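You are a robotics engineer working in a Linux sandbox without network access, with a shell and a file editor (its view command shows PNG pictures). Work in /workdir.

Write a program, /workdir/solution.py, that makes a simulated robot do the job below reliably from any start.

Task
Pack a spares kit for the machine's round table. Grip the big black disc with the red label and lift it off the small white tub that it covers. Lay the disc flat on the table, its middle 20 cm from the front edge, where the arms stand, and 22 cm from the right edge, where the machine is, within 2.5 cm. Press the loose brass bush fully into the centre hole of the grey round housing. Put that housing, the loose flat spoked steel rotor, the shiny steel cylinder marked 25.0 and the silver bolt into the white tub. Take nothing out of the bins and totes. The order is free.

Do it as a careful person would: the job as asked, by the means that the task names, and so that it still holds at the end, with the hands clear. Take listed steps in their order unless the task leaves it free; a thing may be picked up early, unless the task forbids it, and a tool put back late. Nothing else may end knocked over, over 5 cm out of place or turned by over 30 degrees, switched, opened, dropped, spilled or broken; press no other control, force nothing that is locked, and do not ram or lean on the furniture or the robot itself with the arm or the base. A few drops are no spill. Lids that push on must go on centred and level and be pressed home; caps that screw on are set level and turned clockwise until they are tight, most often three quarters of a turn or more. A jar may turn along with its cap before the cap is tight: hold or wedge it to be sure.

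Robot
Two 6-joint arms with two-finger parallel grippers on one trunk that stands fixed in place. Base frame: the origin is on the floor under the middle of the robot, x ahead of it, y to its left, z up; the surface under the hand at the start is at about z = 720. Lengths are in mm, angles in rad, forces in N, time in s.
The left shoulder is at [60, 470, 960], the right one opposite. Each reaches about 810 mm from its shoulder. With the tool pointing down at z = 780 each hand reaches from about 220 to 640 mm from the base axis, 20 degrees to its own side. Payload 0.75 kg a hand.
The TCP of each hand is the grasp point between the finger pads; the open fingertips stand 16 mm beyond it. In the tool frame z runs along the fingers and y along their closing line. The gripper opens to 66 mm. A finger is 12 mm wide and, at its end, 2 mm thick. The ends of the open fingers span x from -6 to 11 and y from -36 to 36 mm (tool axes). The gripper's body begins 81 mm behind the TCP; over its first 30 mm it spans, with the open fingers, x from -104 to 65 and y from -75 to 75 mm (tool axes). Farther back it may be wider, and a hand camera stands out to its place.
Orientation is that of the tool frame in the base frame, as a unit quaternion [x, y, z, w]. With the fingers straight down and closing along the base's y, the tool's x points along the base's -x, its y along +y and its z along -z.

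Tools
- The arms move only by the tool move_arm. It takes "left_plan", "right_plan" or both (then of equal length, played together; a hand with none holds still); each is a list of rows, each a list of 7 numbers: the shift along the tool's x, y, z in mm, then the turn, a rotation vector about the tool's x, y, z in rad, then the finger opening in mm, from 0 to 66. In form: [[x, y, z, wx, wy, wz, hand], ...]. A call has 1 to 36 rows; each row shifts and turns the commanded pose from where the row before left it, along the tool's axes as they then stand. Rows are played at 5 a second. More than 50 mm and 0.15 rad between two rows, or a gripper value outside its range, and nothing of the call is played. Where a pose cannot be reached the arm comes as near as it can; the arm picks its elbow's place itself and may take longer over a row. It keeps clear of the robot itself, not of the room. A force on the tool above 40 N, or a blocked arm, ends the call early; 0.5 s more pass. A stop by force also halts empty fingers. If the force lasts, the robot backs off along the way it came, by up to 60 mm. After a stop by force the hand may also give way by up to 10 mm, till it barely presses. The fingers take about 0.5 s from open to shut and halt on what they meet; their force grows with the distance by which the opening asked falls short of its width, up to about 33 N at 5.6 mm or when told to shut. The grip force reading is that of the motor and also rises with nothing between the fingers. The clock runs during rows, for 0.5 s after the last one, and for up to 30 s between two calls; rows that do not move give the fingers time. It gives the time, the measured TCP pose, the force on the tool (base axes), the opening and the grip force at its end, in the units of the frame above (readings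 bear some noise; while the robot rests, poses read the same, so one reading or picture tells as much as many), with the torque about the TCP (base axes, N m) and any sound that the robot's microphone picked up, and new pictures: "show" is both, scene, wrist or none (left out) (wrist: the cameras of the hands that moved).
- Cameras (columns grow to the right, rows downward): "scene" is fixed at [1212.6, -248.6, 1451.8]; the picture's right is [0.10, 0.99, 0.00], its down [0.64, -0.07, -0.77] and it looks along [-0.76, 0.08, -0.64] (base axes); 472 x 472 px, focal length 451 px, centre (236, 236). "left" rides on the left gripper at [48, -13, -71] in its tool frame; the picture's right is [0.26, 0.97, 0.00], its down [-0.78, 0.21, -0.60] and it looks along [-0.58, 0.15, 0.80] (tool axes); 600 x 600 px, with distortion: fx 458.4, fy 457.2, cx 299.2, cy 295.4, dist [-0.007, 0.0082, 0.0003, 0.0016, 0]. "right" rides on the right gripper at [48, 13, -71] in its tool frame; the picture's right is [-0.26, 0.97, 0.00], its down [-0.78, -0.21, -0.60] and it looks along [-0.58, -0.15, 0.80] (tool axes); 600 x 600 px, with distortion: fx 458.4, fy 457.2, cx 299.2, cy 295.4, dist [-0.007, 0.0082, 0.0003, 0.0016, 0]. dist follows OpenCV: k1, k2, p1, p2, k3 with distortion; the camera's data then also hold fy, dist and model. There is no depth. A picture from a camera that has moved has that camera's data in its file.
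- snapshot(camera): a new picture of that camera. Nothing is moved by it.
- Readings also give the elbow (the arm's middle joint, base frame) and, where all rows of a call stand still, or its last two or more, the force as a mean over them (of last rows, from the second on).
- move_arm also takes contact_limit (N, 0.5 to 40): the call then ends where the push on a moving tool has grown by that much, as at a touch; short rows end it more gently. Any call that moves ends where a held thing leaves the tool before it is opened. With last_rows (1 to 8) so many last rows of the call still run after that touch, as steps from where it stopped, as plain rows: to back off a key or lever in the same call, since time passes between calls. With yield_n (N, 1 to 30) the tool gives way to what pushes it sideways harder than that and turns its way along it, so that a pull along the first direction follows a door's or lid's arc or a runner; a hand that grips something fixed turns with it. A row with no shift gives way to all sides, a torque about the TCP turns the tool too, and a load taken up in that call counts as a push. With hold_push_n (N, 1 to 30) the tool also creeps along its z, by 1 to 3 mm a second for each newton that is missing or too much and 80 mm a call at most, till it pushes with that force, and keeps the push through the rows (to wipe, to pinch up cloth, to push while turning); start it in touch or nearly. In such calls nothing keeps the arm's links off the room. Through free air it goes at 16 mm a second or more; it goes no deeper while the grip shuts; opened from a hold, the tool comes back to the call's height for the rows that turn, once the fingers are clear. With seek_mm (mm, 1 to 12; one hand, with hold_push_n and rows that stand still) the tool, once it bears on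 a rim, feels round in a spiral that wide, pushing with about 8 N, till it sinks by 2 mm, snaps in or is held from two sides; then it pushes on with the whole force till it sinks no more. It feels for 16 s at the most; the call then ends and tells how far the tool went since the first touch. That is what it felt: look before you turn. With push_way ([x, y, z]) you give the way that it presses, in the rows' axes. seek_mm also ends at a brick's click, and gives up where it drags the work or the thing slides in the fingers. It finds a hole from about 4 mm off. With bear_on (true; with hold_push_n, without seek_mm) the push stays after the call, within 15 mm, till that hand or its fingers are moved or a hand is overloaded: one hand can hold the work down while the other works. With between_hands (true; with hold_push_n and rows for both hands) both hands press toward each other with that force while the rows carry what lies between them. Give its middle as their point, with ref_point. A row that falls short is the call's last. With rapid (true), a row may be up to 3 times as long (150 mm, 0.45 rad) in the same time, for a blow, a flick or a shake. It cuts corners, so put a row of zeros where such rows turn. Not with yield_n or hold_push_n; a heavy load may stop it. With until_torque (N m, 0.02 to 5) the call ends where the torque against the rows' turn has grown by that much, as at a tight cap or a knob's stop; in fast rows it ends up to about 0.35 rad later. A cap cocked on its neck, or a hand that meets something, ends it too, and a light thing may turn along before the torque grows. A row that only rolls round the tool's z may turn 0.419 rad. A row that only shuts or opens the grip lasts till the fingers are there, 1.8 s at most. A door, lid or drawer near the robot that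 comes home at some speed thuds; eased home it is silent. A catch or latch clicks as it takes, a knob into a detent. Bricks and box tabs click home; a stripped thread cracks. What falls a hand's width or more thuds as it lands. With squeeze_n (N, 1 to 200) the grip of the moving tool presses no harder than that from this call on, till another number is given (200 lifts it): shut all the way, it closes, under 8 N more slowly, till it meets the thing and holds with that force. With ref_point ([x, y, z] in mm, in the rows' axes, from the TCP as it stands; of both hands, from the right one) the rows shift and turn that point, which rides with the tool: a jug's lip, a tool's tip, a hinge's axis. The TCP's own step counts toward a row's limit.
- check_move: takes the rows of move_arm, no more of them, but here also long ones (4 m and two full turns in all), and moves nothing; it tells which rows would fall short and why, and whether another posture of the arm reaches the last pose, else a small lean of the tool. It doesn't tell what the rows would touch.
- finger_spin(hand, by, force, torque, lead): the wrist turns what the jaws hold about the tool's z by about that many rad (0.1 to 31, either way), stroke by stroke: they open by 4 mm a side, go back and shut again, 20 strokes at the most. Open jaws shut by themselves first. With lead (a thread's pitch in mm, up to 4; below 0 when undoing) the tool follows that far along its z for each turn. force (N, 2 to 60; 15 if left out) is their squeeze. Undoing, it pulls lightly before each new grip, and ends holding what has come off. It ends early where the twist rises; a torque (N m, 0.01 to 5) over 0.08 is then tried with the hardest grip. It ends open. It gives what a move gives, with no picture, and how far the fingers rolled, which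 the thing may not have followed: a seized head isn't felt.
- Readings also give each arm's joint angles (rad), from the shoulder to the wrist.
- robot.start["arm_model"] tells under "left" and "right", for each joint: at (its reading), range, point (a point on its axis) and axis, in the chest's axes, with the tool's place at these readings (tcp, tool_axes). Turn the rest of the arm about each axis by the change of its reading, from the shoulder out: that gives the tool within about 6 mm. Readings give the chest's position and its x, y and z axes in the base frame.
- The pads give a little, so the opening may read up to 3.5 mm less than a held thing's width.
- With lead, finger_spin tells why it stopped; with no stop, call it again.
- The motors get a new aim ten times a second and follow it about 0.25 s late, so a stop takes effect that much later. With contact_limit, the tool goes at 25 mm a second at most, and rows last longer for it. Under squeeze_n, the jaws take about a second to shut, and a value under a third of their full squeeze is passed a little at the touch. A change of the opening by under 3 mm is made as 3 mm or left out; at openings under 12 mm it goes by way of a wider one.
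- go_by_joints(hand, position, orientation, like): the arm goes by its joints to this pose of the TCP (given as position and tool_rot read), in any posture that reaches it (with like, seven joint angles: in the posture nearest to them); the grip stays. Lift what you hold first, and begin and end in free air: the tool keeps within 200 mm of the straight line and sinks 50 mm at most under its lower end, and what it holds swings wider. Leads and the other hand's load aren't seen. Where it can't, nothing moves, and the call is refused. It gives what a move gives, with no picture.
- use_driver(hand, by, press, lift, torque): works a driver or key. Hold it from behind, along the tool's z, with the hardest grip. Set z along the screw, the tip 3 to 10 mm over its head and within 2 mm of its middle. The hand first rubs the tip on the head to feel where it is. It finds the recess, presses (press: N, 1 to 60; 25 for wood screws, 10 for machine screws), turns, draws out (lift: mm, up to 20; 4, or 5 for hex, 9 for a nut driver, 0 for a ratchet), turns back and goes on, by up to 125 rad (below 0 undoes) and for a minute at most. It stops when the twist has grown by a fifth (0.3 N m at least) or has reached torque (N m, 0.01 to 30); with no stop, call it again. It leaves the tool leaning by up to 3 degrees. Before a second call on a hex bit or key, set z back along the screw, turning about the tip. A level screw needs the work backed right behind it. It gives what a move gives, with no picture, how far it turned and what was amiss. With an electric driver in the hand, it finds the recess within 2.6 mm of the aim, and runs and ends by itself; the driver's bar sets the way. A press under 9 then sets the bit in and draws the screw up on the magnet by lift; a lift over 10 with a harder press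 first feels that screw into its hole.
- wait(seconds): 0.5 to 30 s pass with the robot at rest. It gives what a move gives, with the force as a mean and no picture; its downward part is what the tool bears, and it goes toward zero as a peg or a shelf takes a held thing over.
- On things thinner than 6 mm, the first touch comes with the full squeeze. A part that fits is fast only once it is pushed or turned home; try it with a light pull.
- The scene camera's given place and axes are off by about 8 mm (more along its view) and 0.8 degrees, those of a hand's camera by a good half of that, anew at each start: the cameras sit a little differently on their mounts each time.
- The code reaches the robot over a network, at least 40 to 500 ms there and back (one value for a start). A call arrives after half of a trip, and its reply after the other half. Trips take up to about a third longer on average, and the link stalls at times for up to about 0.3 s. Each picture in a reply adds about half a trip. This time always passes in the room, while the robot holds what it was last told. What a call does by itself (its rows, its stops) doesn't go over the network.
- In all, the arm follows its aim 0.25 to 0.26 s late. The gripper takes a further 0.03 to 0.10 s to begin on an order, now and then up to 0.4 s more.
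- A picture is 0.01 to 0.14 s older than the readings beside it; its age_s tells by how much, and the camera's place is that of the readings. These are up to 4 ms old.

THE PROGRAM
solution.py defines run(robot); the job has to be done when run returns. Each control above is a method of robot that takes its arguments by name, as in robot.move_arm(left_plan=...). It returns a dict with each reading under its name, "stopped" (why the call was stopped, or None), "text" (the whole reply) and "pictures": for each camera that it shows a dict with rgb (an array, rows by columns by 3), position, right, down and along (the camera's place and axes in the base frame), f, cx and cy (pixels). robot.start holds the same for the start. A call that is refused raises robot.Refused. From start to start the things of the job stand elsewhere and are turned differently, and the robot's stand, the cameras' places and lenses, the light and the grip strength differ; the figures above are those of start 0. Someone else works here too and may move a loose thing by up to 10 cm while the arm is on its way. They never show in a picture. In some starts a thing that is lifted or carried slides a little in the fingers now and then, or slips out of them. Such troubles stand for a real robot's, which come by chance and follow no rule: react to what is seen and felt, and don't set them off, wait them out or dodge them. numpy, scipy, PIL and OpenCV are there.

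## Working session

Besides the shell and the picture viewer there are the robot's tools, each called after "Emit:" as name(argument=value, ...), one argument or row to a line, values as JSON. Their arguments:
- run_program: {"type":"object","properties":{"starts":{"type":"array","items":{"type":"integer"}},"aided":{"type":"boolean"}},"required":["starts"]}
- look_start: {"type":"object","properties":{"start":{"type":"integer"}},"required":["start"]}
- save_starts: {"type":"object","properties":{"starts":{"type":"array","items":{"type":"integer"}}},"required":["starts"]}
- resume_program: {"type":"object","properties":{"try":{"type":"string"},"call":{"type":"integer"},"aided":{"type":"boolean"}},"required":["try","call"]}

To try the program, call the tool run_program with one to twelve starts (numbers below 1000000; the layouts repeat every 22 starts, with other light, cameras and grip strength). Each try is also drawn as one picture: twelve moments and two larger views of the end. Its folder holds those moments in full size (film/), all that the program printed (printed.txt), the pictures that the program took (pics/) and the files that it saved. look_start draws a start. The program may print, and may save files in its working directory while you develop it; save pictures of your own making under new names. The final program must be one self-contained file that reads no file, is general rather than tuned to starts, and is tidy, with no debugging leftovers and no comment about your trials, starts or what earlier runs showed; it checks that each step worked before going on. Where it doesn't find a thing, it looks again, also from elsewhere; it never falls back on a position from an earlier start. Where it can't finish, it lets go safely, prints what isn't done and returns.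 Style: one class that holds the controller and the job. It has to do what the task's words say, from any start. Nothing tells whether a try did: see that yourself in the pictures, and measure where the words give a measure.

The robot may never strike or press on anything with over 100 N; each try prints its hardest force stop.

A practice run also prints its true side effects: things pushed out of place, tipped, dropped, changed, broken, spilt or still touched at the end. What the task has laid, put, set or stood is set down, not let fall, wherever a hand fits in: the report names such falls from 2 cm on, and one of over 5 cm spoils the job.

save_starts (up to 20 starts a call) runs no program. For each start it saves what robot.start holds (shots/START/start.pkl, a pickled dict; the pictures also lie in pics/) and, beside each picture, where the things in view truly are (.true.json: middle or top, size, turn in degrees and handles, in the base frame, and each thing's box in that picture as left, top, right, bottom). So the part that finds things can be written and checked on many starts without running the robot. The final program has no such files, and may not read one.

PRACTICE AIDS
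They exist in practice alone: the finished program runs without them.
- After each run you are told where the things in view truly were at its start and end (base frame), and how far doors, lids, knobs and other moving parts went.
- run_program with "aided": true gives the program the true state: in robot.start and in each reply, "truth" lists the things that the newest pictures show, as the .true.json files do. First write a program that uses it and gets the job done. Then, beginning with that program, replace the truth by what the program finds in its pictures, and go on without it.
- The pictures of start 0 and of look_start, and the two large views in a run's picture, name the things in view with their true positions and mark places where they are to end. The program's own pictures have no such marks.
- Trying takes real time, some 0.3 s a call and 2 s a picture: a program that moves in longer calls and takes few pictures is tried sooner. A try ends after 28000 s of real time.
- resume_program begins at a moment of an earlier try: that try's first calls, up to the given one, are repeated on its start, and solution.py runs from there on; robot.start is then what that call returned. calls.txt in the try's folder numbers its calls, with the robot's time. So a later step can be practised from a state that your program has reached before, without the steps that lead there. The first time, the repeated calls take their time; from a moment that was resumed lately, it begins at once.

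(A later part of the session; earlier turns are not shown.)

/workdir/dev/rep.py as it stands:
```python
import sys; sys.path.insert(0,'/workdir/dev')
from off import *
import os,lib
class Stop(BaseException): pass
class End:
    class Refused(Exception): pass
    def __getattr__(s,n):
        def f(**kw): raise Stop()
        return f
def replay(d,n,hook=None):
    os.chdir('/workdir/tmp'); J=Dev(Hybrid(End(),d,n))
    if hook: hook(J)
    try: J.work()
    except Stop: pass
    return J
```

```bash
cd /workdir && for r in 028_start14 038_start247 035_start233 027_start6; do echo == $r; grep -v "  mv\|  ->" runs/$r/out.txt | grep -A60 "grip bush" | grep "bush\|press\|rel\|HANG\|SETB\|miss\|proud" | cut -c1-170 | head -52; done
```

```text
== 028_start14
[44] grip bush left lean 0.0 yaw -44.12 cost 0.04 draw [0. 0. 0.] []
[48]   see bush [386.8 153.9 717.6] yaw 0 fit 0.93 view 1.00 truth ([384.0, 160.0, 726.0], 720.0, -90.0, 0)
[50]   see bush [385.8 153.9 720.9] yaw -0 fit 0.81 view 1.00 truth ([384.0, 160.0, 726.0], 720.0, -90.0, 0)
[58]   see bush [273.3 134.  777.3] yaw 0 fit 0.91 view 0.78 truth ([271.0, 138.0, 783.0], 776.0, -86.0, 2)
[58] rel [-0.3 -0.1 56.8]
[60]   see bush [274.4 130.6 753.1] yaw 0 fit 0.91 view 0.78 truth ([272.0, 136.0, 760.0], 753.0, -86.0, 2)
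[60] rel [ 0.7 -2.6 32.8]
[62]   press 5.0 [274.9 132.1 768.3] [-0.5, 1.4, 10.1]
[64]   see bush [272.  134.6 740.7] yaw 0 fit 0.74 view 0.78 truth ([270.0, 140.0, 748.0], 742.0, -87.0, 2)
[64] rel [-1.4  1.  20.5]
[64] miss [-2.  -0.9 -0.5]
[67]   press 5.0 [273.7 133.6 768.2] [0.4, 1.8, 8.9]
[69]   see bush [269.9 136.4 741.5] yaw 0 fit 0.85 view 0.76 truth ([268.0, 141.0, 749.0], 742.0, -86.0, 2)
[69] rel [-3.4  2.8 21.5]
[69] miss [-4.2 -1.4 -0.5]
[72]   press 5.0 [275.9 132.3 768.4] [0.4, 2.1, 7.9]
[74]   see bush [273.  134.8 740.8] yaw 0 fit 0.75 view 0.78 truth ([271.0, 140.0, 749.0], 742.0, -86.0, 2)
[74] rel [-0.5  1.  20.7]
[74] miss [-1.5 -0.1 -0.5]
[77]   press 5.0 [276.  131.5 767.8] [0.4, -2.0, 8.2]
[79]   see bush [273.5 133.6 739.2] yaw 0 fit 0.75 view 0.78 truth ([271.0, 140.0, 748.0], 741.0, -86.0, 4)
[79] rel [ 0.5 -0.1 19.1]
[80]   press 16.0 [275.2 133.1 763.5] [-0.8, 2.1, 12.9]
[82]   see bush NONE truth ([269.0, 141.0, 746.0], 735.0, -88.0, 20)
[82] rel [ 2.7 -2.3 14.9]
[84]   see bush NONE truth ([266.0, 144.0, 763.0], 751.0, -88.0, 20)
[84] HANGING [ 2.6 -2.5 16. ]
[86]   press 10.0 [268.5 138.3 764. ] [-3.2, 5.0, 7.3]
[93]   press 26.0 [274.4 132.5 767.3] [3.1, -2.8, 24.8]
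[94] top press [ 0.5 -1.1  0.3]
[97]   see bushed housing [262.2 143.8 720.2] yaw -0 fit 0.70 view 0.96 truth ([260.0, 149.0, 735.0], 720.0, -45.0, 0)
[97] proud None [735.0, 757.0]
[100]   press 31.0 [265.3 139.9 766.9] [0.8, 0.7, 22.8]
[101] top press [-2.1  0.3  0.1]
[104]   see bushed housing [263.  143.9 720.2] yaw -0 fit 0.79 view 1.00 truth ([261.0, 149.0, 735.0], 720.0, -44.0, 0)
[104] proud 1.22 [737.0, 750.0]
[107]   press 31.0 [266.1 142.1 766.1] [5.5, -8.2, 28.7]
[108] top press [-1.8  2.1 -0.9]
[111]   see bushed housing [262.6 145.  720. ] yaw -0 fit 0.85 view 1.00 truth ([260.0, 150.0, 735.0], 720.0, -44.0, 0)
[111] proud 0.16 [736.0, 749.0]
[119] SETBACK something is in the way of the right hand
[201] grip bushed housing left lean 0.0 yaw -12.84 cost 3.18 draw [0. 0. 0.] []
[204]   see bushed housing [262.6 145.6 719.6] yaw -0 fit 0.94 view 1.00 truth ([260.0, 150.0, 735.0], 720.0, -44.0, 0)
[206]   see bushed housing [262.5 145.4 719.8] yaw -0 fit 0.86 view 1.00 truth ([260.0, 150.0, 735.0], 720.0, -44.0, 0)
[210] stopover bushed housing [300.   0. 720.]
[217] grip bushed housing right lean 10.0 yaw 63.02 cost 1.86 draw [0. 0. 0.] []
[220]   see bushed housing [301.   -3.  722.1] yaw 0 fit 0.82 view 0.96 truth ([300.0, 3.0, 735.0], 720.0, -90.0, 0)
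[222]   see bushed housing [301.3  -2.8 721.7] yaw -0 fit 0.75 view 1.00 truth ([300.0, 3.0, 735.0], 720.0, -90.0, 0)
[236] in tub bushed housing [23.4  3.1  4.7] 0.71
== 038_start247
[43] grip bush left lean 0.0 yaw -44.96 cost 0.0 draw [0. 0. 0.] []
[47]   see bush [386.  142.4 718.2] yaw 0 fit 1.00 view 1.00 truth ([380.0, 150.0, 726.0], 720.0, -90.0, 0)
[49]   see bush [384.4 143.9 721.9] yaw -0 fit 0.74 view 1.00 truth ([380.0, 150.0, 726.0], 720.0, -90.0, 0)
[55]   see bush [298.  118.9 783. ] yaw -0 fit 1.00 view 0.75 truth ([294.0, 123.0, 785.0], 779.0, -101.0, 0)
[55] rel [-0.7  3.7 62.1]
[57]   see bush [299.4 115.9 757.2] yaw -0 fit 0.90 view 0.75 truth ([296.0, 119.0, 760.0], 753.0, -101.0, 0)
[57] rel [ 0.4 -0.3 35.9]
[59]   press 4.0 [303.7 110.2 767.3] [3.3, -3.4, 12.6]
[61]   see bush [300.9 114.  745.3] yaw -0 fit 0.82 view 0.75 truth ([297.0, 117.0, 748.0], 742.0, -101.0, 0)
[61] rel [ 0.9 -1.3 24.3]
[61] miss [ 3.2  0.4 -0.2] aim [ 0.5 -0.7  0. ]
[63]   see bush [298.8 115.6 756. ] yaw -0 fit 0.94 view 0.76 truth ([294.0, 120.0, 761.0], 755.0, -101.0, 0)
[63] rel [-1.   0.1 35.5]
[65]   press 4.0 [302.7 111.8 766.9] [0.3, 0.0, 11.4]
[67]   see bush [300.2 115.4 744.1] yaw -0 fit 0.84 view 0.75 truth ([296.0, 119.0, 748.0], 742.0, -101.0, 0)
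[67] rel [ 0.4 -0.1 23.4]
[68]   press 16.0 [302.8 111.7 766.4] [0.3, -1.4, 18.4]
[70]   see bush [300.  115.5 744.3] yaw -0 fit 1.00 view 0.75 truth ([296.0, 118.0, 748.0], 741.0, -101.0, 3)
[70] rel [ 0.2 -0.1 23.7]
[72]   see bush [299.7 115.3 754.1] yaw 0 fit 0.88 view 0.75 truth ([296.0, 118.0, 759.0], 751.0, -101.0, 3)
[72] rel [ 0.  -0.8 33.8]
[74]   press 4.0 [302.9 111.2 766. ] [0.6, -0.4, 10.4]
[76]   see bush [299.6 115.6 745.1] yaw -0 fit 0.80 view 0.75 truth ([296.0, 117.0, 748.0], 741.0, -101.0, 3)
[76] rel [-0.2 -0.5 24.7]
[77]   press 21.0 [302.7 111.6 765.2] [2.8, -1.8, 22.6]
[79]   see bush [299.  116.5 745.4] yaw -0 fit 0.88 view 0.75 truth ([296.0, 118.0, 748.0], 740.0, -101.0, 7)
[79] rel [-0.8  0.4 25. ]
[81]   see bush [300.  115.6 755.8] yaw -0 fit 0.88 view 0.75 truth ([297.0, 117.0, 759.0], 750.0, -100.0, 7)
[81] rel [ 0.3 -0.2 35.6]
[83]   press 4.0 [303.7 110.4 764.8] [2.8, -4.0, 10.9]
[85]   see bush [299.9 115.3 745.6] yaw -0 fit 0.84 view 0.75 truth ([297.0, 116.0, 749.0], 740.0, -100.0, 7)
[85] rel [ 0.1 -0.5 25.4]
[86]   press 24.0 [301.7 113.6 760.3] [-1.8, 3.3, 22.0]
[88]   see bush [297.3 119.3 743.3] yaw -0 fit 0.53 view 0.75 truth ([295.0, 119.0, 748.0], 736.0, -102.0, 24)
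[88] rel [-2.6  3.4 23. ]
[90]   see bush [298.2 117.2 758. ] yaw -0 fit 0.52 view 0.74 truth ([298.0, 115.0, 759.0], 747.0, -102.0, 25)
[90] rel [-1.7  1.3 37.7]
[90] stopover bush [390. 150. 720.]
[95] SETBACK the bush doesn't enter the hole
[96] grip bush left lean 0.0 yaw -44.09 cost 0.0 draw [0. 0. 0.] []
[98]   see bush [401.6 140.5 715.9] yaw 0 fit 1.00 view 1.00 truth ([395.0, 146.0, 726.0], 720.0, -88.0, 0)
[100]   see bush [399.8 141.7 720.7] yaw -0 fit 0.75 view 1.00 truth ([395.0, 146.0, 726.0], 720.0, -88.0, 0)
[106]   see bush [298.  114.6 783.1] yaw -0 fit 0.98 view 0.76 truth ([294.0, 116.0, 787.0], 781.0, -100.0, 0)
[106] rel [-2. -1. 63.]
[108]   see bush [300.6 114.7 756.2] yaw 0 fit 0.88 view 0.76 truth ([297.0, 116.0, 761.0], 754.0, -100.0, 0)
[108] rel [ 0.8 -1.2 36.2]
[110]   press 4.0 [302.8 110.6 767.7] [1.2, -0.8, 10.4]
[112]   see bush [299.8 114.6 743.8] yaw 0 fit 0.88 view 0.76 truth ([296.0, 117.0, 749.0], 742.0, -100.0, 0)
[112] rel [ 1.4 -3.  23.7]
[112] miss [ 4.6 -0.2 -0.4] aim [ 0.5 -0.7  0. ]
[114]   see bush [298.2 118.1 755.5] yaw -0 fit 0.98 view 0.76 truth ([293.0, 121.0, 762.0], 755.0, -100.0, 0)
[114] rel [-0.5  0.7 35.4]
== 035_start233
[60] grip bush left lean 10.0 yaw -51.01 cost 2.0 draw [0. 0. 0.] []
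[64]   see bush [428.1  14.8 719.6] yaw 0 fit 0.99 view 1.00 truth ([430.0, 14.0, 726.0], 720.0, -90.0, 0)
[66]   see bush [428.5  14.7 720.2] yaw -0 fit 0.90 view 1.00 truth ([430.0, 14.0, 726.0], 720.0, -90.0, 0)
[73]   see bush [378.6  62.  782.1] yaw -0 fit 1.00 view 0.78 truth ([381.0, 61.0, 788.0], 782.0, -91.0, 0)
[76] SETBACK the housing has been moved
[79]   see bush [358.7  12.7 783.8] yaw -0 fit 1.00 view 0.76 truth ([361.0, 12.0, 790.0], 784.0, -96.0, 0)
[79] rel [ 1.2  0.2 63.6]
[81]   see bush [358.3  11.9 754.7] yaw 0 fit 1.00 view 0.76 truth ([361.0, 11.0, 761.0], 755.0, -96.0, 0)
[81] rel [ 0.7 -0.7 34.5]
[83]   press 4.0 [357.6  12.6 766.1] [1.1, -1.0, 5.9]
[85]   see bush [358.   12.7 741.7] yaw -0 fit 1.00 view 0.76 truth ([360.0, 12.0, 748.0], 742.0, -97.0, 1)
[85] rel [-0.   0.5 21.4]
[86]   press 16.0 [355.9  15.3 763.9] [5.6, -9.2, 14.7]
[88]   see bush [357.3  15.8 739.2] yaw 0 fit 0.58 view 0.81 truth ([358.0, 17.0, 748.0], 739.0, -101.0, 11)
[88] rel [ 2.1 -2.4 19. ]
[90]   see bush NONE truth ([356.0, 19.0, 764.0], 755.0, -101.0, 9)
[90] rel [ 0.5 -1.1 35.1]
[92]   press 4.0 [353.2  21.3 764.9] [9.1, -12.0, 8.0]
[94]   see bush [355.2  19.2 738.7] yaw 0 fit 0.62 view 0.81 truth ([355.0, 22.0, 749.0], 740.0, -100.0, 10)
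[94] rel [ 0.2  1.  18.5]
[95]   press 21.0 [350.4  24.9 762.8] [6.6, -10.7, 19.5]
[97]   see bush [351.   25.  740.4] yaw -0 fit 1.00 view 0.78 truth ([352.0, 26.0, 748.0], 742.0, -101.0, 0)
[97] rel [-2.7  5.1 20.4]
[99]   see bush [353.7  19.  756.9] yaw -0 fit 1.00 view 0.78 truth ([356.0, 19.0, 763.0], 756.0, -101.0, 1)
[99] rel [-0.1 -0.9 36.9]
[101]   press 4.0 [355.7  17.6 762.9] [8.6, -13.7, 9.4]
[103]   see bush [355.1  18.7 742.6] yaw -0 fit 1.00 view 0.76 truth ([358.0, 18.0, 748.0], 742.0, -101.0, 2)
[103] rel [ 1.6 -1.2 22.5]
[103] miss [ 2.4  0.8 -0.2] aim [ 0.5 -0.8  0. ]
[105]   see bush [352.1  19.  756.2] yaw -0 fit 1.00 view 0.78 truth ([355.0, 18.0, 763.0], 756.0, -101.0, 1)
[105] rel [-1.2 -1.2 36.3]
[107]   press 4.0 [353.6  18.8 762.8] [-2.1, 1.3, 10.5]
[109]   see bush [353.1  19.8 742.4] yaw -0 fit 0.98 view 0.76 truth ([356.0, 19.0, 749.0], 742.0, -101.0, 1)
[109] rel [-1.2 -0.  22.4]
[109] miss [-0.1 -0.9 -0.2] aim [-0.2 -0.2  0. ]
[110]   press 24.0 [351.1  23.4 761.6] [-1.5, 3.1, 24.2]
[112]   see bush [350.5  25.  740.5] yaw -0 fit 1.00 view 0.78 truth ([353.0, 25.0, 747.0], 740.0, -101.0, 1)
[112] rel [-0.   0.3 20.6]
[114]   see bush [349.8  25.4 754.7] yaw -0 fit 1.00 view 0.76 truth ([353.0, 24.0, 760.0], 753.0, -102.0, 3)
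[114] rel [-0.7  0.9 34.8]
[114] stopover bush [420.  75. 720.]
[119] SETBACK the bush doesn't enter the hole
[120] grip bush left lean 5.0 yaw -47.57 cost 0.11 draw [0. 0. 0.] []
[122]   see bush [423.1  72.8 716.3] yaw 0 fit 0.96 view 1.00 truth ([425.0, 72.0, 726.0], 720.0, -92.0, 0)
[124]   see bush [423.   72.9 719.7] yaw 0 fit 0.99 view 1.00 truth ([425.0, 72.0, 726.0], 720.0, -92.0, 0)
[130]   see bush [351.6  23.4 779.8] yaw -0 fit 0.94 view 0.76 truth ([354.0, 23.0, 786.0], 780.0, -102.0, 0)
[130] rel [ 1.3 -1.5 59.8]
[132]   see bush [350.5  25.2 757.1] yaw 0 fit 1.00 view 0.76 truth ([353.0, 25.0, 764.0], 758.0, -102.0, 0)
[132] rel [ 0.4 -0.  37.1]
[134]   press 4.0 [351.   25.5 766.5] [-6.2, 10.8, 7.9]
[136]   see bush [350.5  27.4 739.6] yaw -0 fit 0.90 view 0.76 truth ([353.0, 27.0, 747.0], 740.0, -102.0, 1)
[136] rel [ 0.2 -0.3 19.7]
== 027_start6
[44] grip bush left lean 5.0 yaw -42.07 cost 0.11 draw [0. 0. 0.] []
[48]   see bush [457.4 112.1 716.9] yaw 0 fit 1.00 view 1.00 truth ([449.0, 110.0, 726.0], 720.0, -90.0, 0)
[50]   see bush [455.4 113.1 722.8] yaw -0 fit 0.81 view 1.00 truth ([449.0, 110.0, 726.0], 720.0, -90.0, 0)
[57]   see bush [374.7  77.  784.1] yaw -0 fit 0.98 view 0.76 truth ([368.0, 74.0, 789.0], 782.0, -99.0, 0)
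[57] rel [-1.2 -0.8 63.9]
[59]   see bush [377.3  77.4 754. ] yaw -0 fit 0.98 view 0.76 truth ([371.0, 75.0, 758.0], 752.0, -99.0, 0)
[59] rel [ 1.4 -0.1 33.9]
[61]   press 16.0 [378.6  74.6 765.6] [1.2, -1.3, 16.4]
[63]   see bush [375.4  77.6 744.4] yaw -0 fit 0.77 view 0.76 truth ([370.0, 74.0, 748.0], 740.0, -98.0, 8)
[63] rel [-0.5  0.4 24.4]
[63] miss [0.7 0.2 0.4] aim [ 0.8 -0.1]
[65]   see bush [376.8  77.2 754.1] yaw -0 fit 0.79 view 0.76 truth ([372.0, 73.0, 757.0], 749.0, -98.0, 8)
[65] rel [ 1.1 -0.3 34.1]
[67]   press 16.0 [378.8  74.  765.3] [-2.1, 2.6, 18.1]
[69]   see bush [375.2  77.4 746.1] yaw -0 fit 0.88 view 0.76 truth ([370.0, 73.0, 748.0], 740.0, -97.0, 9)
[69] rel [-1.7  1.  26. ]
[69] miss [-0.5 -0.4  2. ] aim [0.6 0.1]
[71]   see bush [377.4  76.8 749.9] yaw -0 fit 0.83 view 0.76 truth ([373.0, 72.0, 752.0], 743.0, -97.0, 9)
[71] rel [ 0.5  0.5 29.9]
[73]   press 16.0 [381.5  72.6 765.2] [2.6, -4.2, 17.2]
[75]   see bush [377.5  76.2 746.5] yaw -0 fit 0.88 view 0.74 truth ([373.0, 71.0, 749.0], 740.0, -98.0, 9)
[75] rel [ 0.2  0.1 26.5]
[75] miss [1.4 0.5 2.5] aim [-0.3 -0.1]
[77]   see bush [377.7  75.8 753.6] yaw 0 fit 0.88 view 0.76 truth ([373.0, 71.0, 756.0], 747.0, -97.0, 9)
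[77] rel [ 0.5 -0.6 33.6]
[79]   press 16.0 [380.1  73.4 765. ] [4.8, -5.9, 17.0]
[81]   see bush [375.9  77.1 746.4] yaw -0 fit 0.90 view 0.76 truth ([372.0, 72.0, 748.0], 739.0, -97.0, 9)
[81] rel [-1.7  1.3 26.3]
[81] miss [-0.7 -0.2  2.3] aim [-0.4 -0.1]
[83]   see bush [376.3  77.4 753.1] yaw 0 fit 0.88 view 0.76 truth ([373.0, 72.0, 755.0], 746.0, -97.0, 9)
[83] rel [-0.9  1.3 33.1]
[85]   press 16.0 [380.9  72.7 764.8] [0.8, -0.9, 18.4]
[87]   see bush [376.9  76.  746.5] yaw -0 fit 0.94 view 0.74 truth ([373.0, 70.0, 748.0], 739.0, -98.0, 10)
[87] rel [-2.3  1.9 26.4]
[87] miss [-1.6 -0.3  2.4] aim [-0.2  0. ]
[87] stopover bush [450. 120. 720.]
[92] SETBACK the bush doesn't enter the hole
[93] grip bush left lean 5.0 yaw -41.89 cost 0.11 draw [0. 0. 0.] []
[95]   see bush [457.5 113.6 719.4] yaw 0 fit 1.00 view 1.00 truth ([450.0, 112.0, 726.0], 720.0, -83.0, 0)
[97]   see bush [455.6 115.5 722.1] yaw -0 fit 0.94 view 1.00 truth ([450.0, 112.0, 726.0], 720.0, -83.0, 0)
[103]   see bush [379.   71.7 784.7] yaw -0 fit 0.98 view 0.76 truth ([374.0, 68.0, 789.0], 783.0, -93.0, 1)
[103] rel [-0.  -1.5 64.7]
[105]   see bush [378.8  74.6 753. ] yaw -0 fit 0.98 view 0.76 truth ([374.0, 70.0, 757.0], 751.0, -93.0, 0)
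[105] rel [ 0.1  0.7 33. ]
[107]   press 16.0 [379.6  73.9 761.8] [0.6, -0.9, 13.0]
[109]   see bush [377.9  76.  738.9] yaw -0 fit 0.90 view 0.76 truth ([372.0, 72.0, 744.0], 737.0, -95.0, 3)
[109] rel [-1.   0.9 18.9]
[115]   press 25.0 [381.3  73.  766.9] [-0.7, 0.9, 25.6]
[116] top press [-0.3  1.2 -0.5]
[119]   see bushed housing [378.2  76.3 719.8] yaw -0 fit 0.79 view 1.00 truth ([372.0, 73.0, 735.0], 720.0, 105.0, 0)
[119] proud -0.89 {'name': 'brass bush', 'centre': [372.0, 73.0, 743.0], 'size': [21.0, 21.0, 13.0], 'yaw': -96.0, 'tilt': 0, 'foot_top_z': [736.0, 749.0]}
[191] grip bushed housing left lean 10.0 yaw -51.29 cost 1.39 draw [0. 0. 0.] []
```

```bash
cd /workdir && cat src/c_classify.py | head -150; grep -n "def plan_insertion" -A40 src/g_planning.py
```

```text
def looks_right(view, seen):
    """Whether a fitted outline has the colours of the thing that was looked for."""
    shape = SHAPES[seen.kind]
    if seen.in_view < 0.6 or seen.fit < 0.55:
        return False

    def rings(*radii, height=shape.top):
        return ring_colours(view, seen.base, height, radii)

    def level(colours):
        return np.median(colours.mean(1))

    if seen.kind == "tub":
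        return True
    if not np.percentile(rings(shape.radius + 16, shape.radius + 22, height=0).mean(1), 65) > 0.55:
        return False
    if seen.kind == "disc":
        return level(rings(30, 50, 75)) < 0.5 and np.mean(redness(rings(66, 74, 82)) > 0.2) > 0.01
    if seen.kind in ("bush", "bushed housing"):
        height = SHAPES["bush"].top + SEAT * (seen.kind != "bush")
        face, hole = rings(6, 8, height=height), rings(0.5, 1.5, 2.5, height=height)
        glares = level(face) > 1.0 and np.median(yellowness(hole)) > 0.03
        return (glares or np.median(yellowness(face)) > 0.05) and level(hole) < 0.75 * level(face)
    hub = np.median(blueness(rings(6, 7.5, height=12 if seen.kind == "rotor" else shape.top)))
    if seen.kind == "rotor":
        return hub > 0.035 > np.median(blueness(rings(16, 24)))
    if seen.kind == "housing":
        return (0.3 < level(rings(14, 16, 18, 22)) < 0.88 and np.percentile(blueness(rings(8, 10, 12)), 85) < 0.035
                and level(rings(1, 2.5)) < 0.55 * level(rings(8, 10)))
    label = rings(*range(2, 14)).mean(1)
    return (seen.fit > 0.68 and level(rings(1, 3, 5)) > 0.5 and abs(hub) < 0.025
            and 0.12 < np.percentile(label, 3) < 0.8 * np.percentile(label, 80))


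def bolt_zones(along, across):
    """The shank, the head's wings, the table at both sides and beyond both ends, from above."""
    x, y = along, np.abs(across)
    wide = np.where(x < -16, 9, 5)
    return ((np.abs(x) < 28) & (y < 4.5), (np.abs(x + 25.5) < 3.5) & (y > 5) & (y < 9),
            (np.abs(x) < 33) & (y > wide + 5) & (y < wide + 11), (np.abs(np.abs(x) - 39) < 4) & (y < 9))


def gleam(view, base, yaw):
    """How much brighter than both its sides a line along a bolt's shank is; a mere edge has no such line."""
    points = (base + SHAPES["bolt"].top * UP + np.arange(-14, 22, 2.0)[:, None, None] * heading(yaw)
              + np.arange(-9, 9.1, 0.75)[:, None] * heading(yaw + np.pi / 2))
    levels = sample(view.smooth, project(view, points)).mean(2)
    sides = np.maximum(np.minimum.accumulate(levels, 1), np.minimum.accumulate(levels[:, ::-1], 1)[:, ::-1])
    return np.percentile((levels - sides).max(1), 30)


def find_bolt(view, middle, reach, on_table, least=0.7):
    """The bolt shows as a patch of fine detail of its shape, with shade and gleam, on the smooth table."""
    step = 1.5 if reach > 100 else 1.0
    plan = plan_view(view, middle, reach + 45, SHAPES["bolt"].top, step)
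    grey = plan.image.mean(2)
    detail = np.abs(grey - cv2.GaussianBlur(grey, (0, 0), 2.0 / step))
    busy = np.clip(cv2.GaussianBlur(detail, (0, 0), 1.0 / step) / 0.012 - 0.4, 0, 1)
    free = cv2.erode((plan.free * on_table(plan.points)).astype(np.float32), np.ones((5, 5)))
    busy = busy * free + 0.25 * (1 - free)
    dx, dy = np.mgrid[-45:45.1:step, -45:45.1:step]
    yaws = np.arange(0, 2 * np.pi, np.pi / 18)

    def zones(yaw, shift=(0, 0)):
        c, s = np.cos(yaw), np.sin(yaw)
        x, y = dx - shift[0], dy - shift[1]
        return bolt_zones(c * x + s * y, c * y - s * x)

    def kernel(*place):
        return sum(w * z / z.sum() for w, z in zip((0.75, 0.25, -0.8, -0.6), zones(*place))).astype(np.float32)

    def bolt_at(row, col, yaw):
        patch, levels = (cv2.getRectSubPix(image, dx.shape, (float(col), float(row))) for image in (busy, grey))
        shank, wings, flanks, _ = zones(yaw)
        shaded = np.percentile(levels[shank | wings], 10) < 0.92 * np.percentile(levels[flanks], 75)
        tries = list(product(yaw + np.linspace(-0.12, 0.12, 7), product(range(-3, 4), repeat=2)))
        merits = np.array([(patch * kernel(*place)).sum() for place in tries])
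        weights = np.exp((merits - merits.max()) / 0.02)
        yaw, shift = (np.average([place[i] for place in tries], 0, weights) for i in (0, 1))
        base = np.r_[plan.points[row, col, :2] + shift, middle[2]]
        return Record(kind="bolt", base=base, yaw=yaw, cov=None, in_view=1.0, scale=plan.pixels[row, col] / step,
                      fit=shaded * (merits.max() + min(gleam(view, base, yaw), 0.2) - 0.1))

    scores, found = np.array([cv2.filter2D(busy, -1, kernel(yaw)) for yaw in yaws]), []
    best = scores.max(0) * (np.linalg.norm(plan.points[..., :2] - middle[:2], axis=2) <= reach) * (grey > 0.5)
    while len(found) < 4 and best.max() > least - 0.1:
        row, col = np.unravel_index(best.argmax(), best.shape)
        found.append(bolt_at(row, col, yaws[scores[:, row, col].argmax()]))
        best *= np.linalg.norm(plan.points - plan.points[row, col], axis=2) > 40
    return max((seen for seen in found if seen.fit > least), key=lambda seen: seen.fit, default=None)


def fit_disc(view, base, tilt):
    """The disc in an attitude near this one: its contour draws the fit in from afar, and its face settles it."""
    seen = refine(view, "disc", base, 0.0, 25, 60, tilt, DISC_CONTOUR)
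    return refine(view, "disc", seen.base, 0.0, 3, 60, seen.tilt, DISC_CONTOUR + DISC_FACE)


def detect(view, kind, middle, reach, rough=False):
    """The best match for a round thing or the tub within reach of middle, or None.

    It is rough while the camera's pose is not well known: things may then seem larger, smaller or tilted.
    """
    best, sizes = None, (0.9, 0.95, 1.0, 1.05, 1.1) if rough else (1.0,)
    for base, yaw in candidates(view, kind, middle, reach, sizes):
        seen = refine(view, kind, base, yaw, 6 if kind == "disc" else 2.5, 20)
        if rough and kind == "disc" and 0.3 < seen.fit < 0.8:
            seen = max(seen, fit_disc(view, seen.base, np.zeros(3)), key=lambda seen: seen.fit)
        seen.doubt *= 5 if rough else 1
        if looks_right(view, seen) and (best is None or seen.fit > best.fit + 0.02):
            best = seen
    return best


def detect_askew(view, middle, reach):
    """The best match for the disc within reach of middle, however it is tilted, or None."""
    tilts = np.vstack([np.zeros(3), 0.4 * heading(np.arange(6) * np.pi / 3)])
    fits = [fit_disc(view, base, tilt) for tilt in tilts
            for base, _ in candidates(view, "disc", middle, reach, (0.85, 1.0, 1.15))[1::3]]
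    return max((seen for seen in fits if seen.in_view > 0.7 and seen.fit > 0.78), key=lambda seen: seen.fit,
               default=None)


def trace(view, kind, base, yaw, reach):
    """The outline of a thing that is known to be near base, be it in shade or partly hidden; or None."""
    guesses = [(base, yaw)] + [(base + 4.5 * out, yaw) for out in heading(np.arange(6) * np.pi / 3)]
    fits = [refine(view, kind, *guess, 4.0, 2.0) for guess in guesses + candidates(view, kind, base, reach, (1.0,))]
    fits = [seen for seen in fits if seen.in_view > 0.12 and seen.fit > 0.5 and span(seen.base, base) < reach]
    return max(fits, key=lambda seen: seen.fit * seen.in_view ** 0.5 - span(seen.base, base) / 55, default=None)


def flange_gap(view, base):
    """By how much the bush stands proud of its seat in a housing near base, or None if it isn't in it."""
    bush = trace(view, "bush", base + SEAT * UP, 0.0, 12.0)
    if bush is None:
        return None
    top = bush.base + SHAPES["bush"].top * UP
    hidden = unhidden(view, [top + 10.5 * heading(np.arange(16) * np.pi / 8) - np.array([8 * UP, 0 * UP] * 8)])
    housing = trace(Record(**{**vars(view), "free": view.free * hidden}), "housing", base, 0.0, 12.0)
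    if housing is None:
        return None
    sight = top - view.p
    on_axis = bush.base + sight * ((housing.base - top)[:2] @ sight[:2]) / (sight[:2] @ sight[:2])
    return on_axis[2] - housing.base[2] - SEAT if span(on_axis, housing.base) < 2 else None
144:    def plan_insertion(self, arm, lean):
145-        """The best pose in which the bush is seated in the housing."""
146-        if not 0 <= lean <= PRESS_LEAN:
147-            return None
148-        seated = set_at(self.things["bush"], self.things["housing"].base + SEAT * UP)
149-        return self.stance(arm, seated, lean, GRIPS["bush"].opening, self.obstacles("bush", "housing"))
150-
151-    def plan_pressing(self):
152-        """The best pose from which the fingertips bear on the bush in the housing."""
153-        poses = [self.stance(arm, self.things["bushed housing"], lean, OPEN)
154-                 for arm, lean in product(self.arms.values(), LEANS[:3])]
155-        return min(filter(None, poses), key=lambda pose: pose.cost + (pose.lean / 0.26) ** 2, default=None)
156-
157-    def packers(self, tub):
158-        """The arms that can fill a tub that stands so."""
159-        return [arm for arm in self.arms.values()
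160-                if all(self.plan_packing(arm, LEANS[2], kind, tub) for kind in LAYOUT if kind not in self.packed)]
161-
162-    def plan_pinch(self, tub, there):
163-        """The best poses in which a hand pinches one wall of the tub, where it is and at another place."""
164-        best, columns = None, self.obstacles("tub")
165-        for arm, quarter, side, lean in product(self.arms.values(), np.arange(4) * np.pi / 2, (-1, 1), LEANS[:7]):
166-            poses = [self.stance(arm, set_at(t, t.base + TUB_WALL * heading(t.yaw + quarter + side * np.pi / 2)), lean,
167-                                 GRIPS["tub"].opening, columns, [tool_down(t.yaw + quarter, lean)])
168-                     for t in (tub, there)]
169-            if all(poses):
170-                poses[0].cost += poses[1].cost + (lean / 0.4) ** 2
171-                if best is None or poses[0].cost < best[0].cost:
172-                    best = poses
173-        return best
```

```bash
cd /workdir && cat tmp/rep.py; cat dev/lib.py; cat dev/driver.py; cat tmp/ed.py; cat tmp/sum2.sh
```

```text
import sys; sys.path.insert(0,'/workdir/dev')
from lib import *
import io,os
class Rep:
    class Refused(Exception): pass
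    def __init__(s,d):
        s.L=pickle.load(open(f'/workdir/runs/{d}/log.pkl','rb')); s.start=s.L[0][2]; s.i=0
    def __getattr__(s,name):
        def f(**kw):
            s.i+=1; n,k,r=s.L[s.i]; assert n==name,(s.i,n,name); return r
        return f
def fresh(d,cls=Dev):
    R=Rep(d); J=cls.__new__(cls); J.f=io.StringIO(); J.views=[]; KitPacker.__init__(J,Spy(R)); return J
import glob,pickle,time
_src=''.join(open(f).read() for f in sorted(glob.glob('/workdir/src/[a-z]_*.py')))
open('/workdir/tmp/all.py','w').write(_src)
exec(compile(_src,'/workdir/tmp/all.py','exec'))
np.set_printoptions(suppress=True,linewidth=220,precision=1)
NAME={'disc':'disc','housing':'tall housing','bushed housing':'tall housing','bush':'brass bush','cylinder':'setting master','rotor':'rotor','bolt':'bolt','tub':'weighing tub'}
class Spy:
    def __init__(s,r): s.r=r; s.start=r.start; s.Refused=r.Refused; s.log=[('start',{},r.start)]; s.truth={}; s.eat(r.start)
    def eat(s,rep):
        for t in rep.get('truth') or []:
            for k,n in NAME.items():
                if t['name']==n and 'centre' in t and t['centre'][0]<s.truth.get('disc0',[600])[0]+130:
                    if k in s.truth and k in('rotor','bush','housing','bushed housing') and np.linalg.norm(np.subtract(t['centre'],s.truth[k]['centre']))>5 and t['centre'][0]>s.truth.get('disc0',[600])[0]+90: continue
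                    s.truth[k]=t
                    if k=='disc': s.truth.setdefault('disc0',t['centre'])
    def __getattr__(s,n):
        def f(**kw):
            rep=getattr(s.r,n)(**kw); s.log.append((n,kw,rep)); s.eat(rep); return rep
        return f
class Dev(KitPacker):
    def __init__(s,robot):
        s.f=open('out.txt','w'); s.views=[]; super().__init__(Spy(robot))
    def log(s,*a): print(f'[{len(s.robot.log)-1}]',*[round(x,2) if isinstance(x,float) else x for x in a],file=s.f,flush=True)
    def log_move(s,arm,goal,q,way):
        s.log('  mv',arm.hand[0],'t',s.reply['t'],'to',goal[0].round(0),'err',(arm.p-goal[0]).round(1),'D %.0f'%np.linalg.norm(arm.p-200*arm.rot[:,2]-arm.shoulder),'F',s.reply[arm.hand+'_contact_force'],'gap',arm.gap,arm.held.kind if arm.held else '',s.reply['text'][s.reply['text'].find('ound'):][:40] if 'ound' in s.reply['text'] else '')
    def log_seen(s,kind,seen,view):
        if view is None: return
        tr=s.robot.truth.get(kind); tr=(tr['centre'],tr['foot_top_z'][0],tr['yaw'],tr['tilt']) if tr else None
        s.views.append(dict(i=len(s.robot.log)-1,kind=kind,seen=seen and {k:v for k,v in vars(seen).items() if k!='mark'},p=view.p,rot=view.rot,gap=view.gap,load=view.load,hand=view.arm.hand,cp=view.arm.camera_p,cr=view.arm.camera_rot))
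        s.log('  see',kind,*((seen.base,'yaw %.0f fit %.2f view %.2f'%(np.degrees(seen.yaw),seen.fit,seen.in_view)) if seen else ('NONE',)),'truth',tr)
    def log_things(s):
        for k,t in s.things.items():
            tr=s.robot.truth.get(k)
            s.log('   ',k,t.base,'truth err',(t.base[:2]-tr['centre'][:2]) if tr else None)
        for h,a in s.arms.items(): s.log('   ',h,np.degrees(a.errors[:6]),a.errors[6:9],np.degrees(a.errors[9:]))
    def save(s): pickle.dump(s.robot.log,open('log.pkl','wb')); pickle.dump(s.views,open('views.pkl','wb'))
def resume(robot,d,call):
    L=pickle.load(open(f'/workdir/runs/{d}/log.pkl','rb')); now=robot.start
    class W:
        start=L[0][2]; Refused=robot.Refused
        def __getattr__(s,n): return getattr(robot,n)
    J=Dev(W()); J.take_readings(now)
    for h,a in J.arms.items():
        for n,kw,r in L[1:call+1]:
            if n=='go_by_joints' and kw['hand']==h: a.command=np.array(kw['position']),Rotation.from_quat(kw['orientation']).as_matrix()
            for row in kw.get(h+'_plan') or []:
                p,rot=a.command; a.command=p+rot@row[:3],rot@turn(row[3:6]); a.opening=row[6]
            if r['stopped'] and kw.get(h+'_plan'): a.command=read_pose(r,h)
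    return J
class Hybrid:
    """Replays a run's first calls from its log, then goes on with the real robot."""
    def __init__(s,robot,d,n):
        s.r=robot; s.L=pickle.load(open(f'/workdir/runs/{d}/log.pkl','rb'))[:n+1]; s.start=s.L[0][2]; s.i=0; s.Refused=robot.Refused; s.off=0
    def __getattr__(s,name):
        def f(**kw):
            s.i+=1
            if s.i>=len(s.L): return getattr(s.r,name)(**kw)
            n,k,r=s.L[s.i]; assert n==name,(s.i,n,name)
            for h in HANDS:
                if h+'_plan' in kw:
                    d=np.abs(np.sum(kw[h+'_plan'],0)-np.sum(k[h+'_plan'],0))[:3].max()
                    if d>0.2: print('REPLAY DIFFERS',s.i,round(d,2))
            return r
        return f
class Dropper(Dev):
    """Dev only: opens the fingers in mid carry. drops: list of (kind, test(J, foot, gone)), each used once."""
    drops=(); halt=None
    def play(s,arm,commands):
        if arm.held and arm.held.lifted and s.drops and s.drops[0][0]==arm.held.kind and len(commands)>3:
            kind,test=s.drops[0]; p0,r0=arm.command
            for k,(p,rot) in enumerate(commands):
                foot=foot_of(arm)+p-p0+(rot-r0)@arm.held.offset
                if test(s,foot,np.linalg.norm(foot-s.things[kind].base)):
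                    s.drops=s.drops[1:]; s.log('DROP',kind,foot)
                    super().play(arm,commands[:k+1]+[commands[k]]*2)
                    arm.opening=min(GRIPS[kind].width+14,OPEN); super().play(arm,[arm.command]*3)
                    super().play(arm,[(arm.command[0]+12*UP,arm.command[1])])
                    arm.opening=0.0; super().play(arm,[arm.command]*4)
                    raise Setback('the held thing left the tool')
        super().play(arm,commands)
def start_no():
    import os,re
    m=re.search(r'start(\d+)',os.getcwd()); return int(m[1]) if m else os.getcwd()
import sys; sys.path.insert(0,'/workdir/dev')
from lib import *
def run(robot):
    J=Dev(robot)
    try: J.work()
    finally: J.save()
def sub(f,a,b,n=1):
    s=open(f).read(); assert s.count(a)>=1,(f,a); open(f,'w').write(s.replace(a,b,n))
def between(f,a,b,new):
    s=open(f).read(); i=s.index(a); j=s.index(b,i) if b else len(s); open(f,'w').write(s[:i]+new+s[j:])
A,B,C,D,E,F,G,H=['/workdir/src/'+n+'.py' for n in 'a_geometry b_vision c_classify d_room e_control f_seeing g_planning h_job'.split()]
#!/bin/bash
# very short digest
for d in /workdir/runs/$1_*; do echo -n "$(basename $d): "; grep "SETBACK\|HANGING\|press 16\|press 21\|press 24\|press 4.0\|proud\|short\|make room\|NONE\|top press" $d/out.txt | sed 's/ truth.*//; s/; the commanded.*//; s/.*press 4.0.*/t/; s/.*press 16.*/P/; s/.*press 21.*/P21/; s/.*press 24.*/P24/; s/.*HANGING.*/H/; s/.*short \([-0-9]*\).*/s\1/; s/.*top press/tp/; s/.*proud \([^ ]*\) \([TF]\).*/pr\1\2/; s/ see \(.*\) NONE/no-\1/; s/the right arm was stopped in row [0-9]* (right hand)://' | tr '\n' ' ' | sed 's/  */ /g' | cut -c1-700; echo; done
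```

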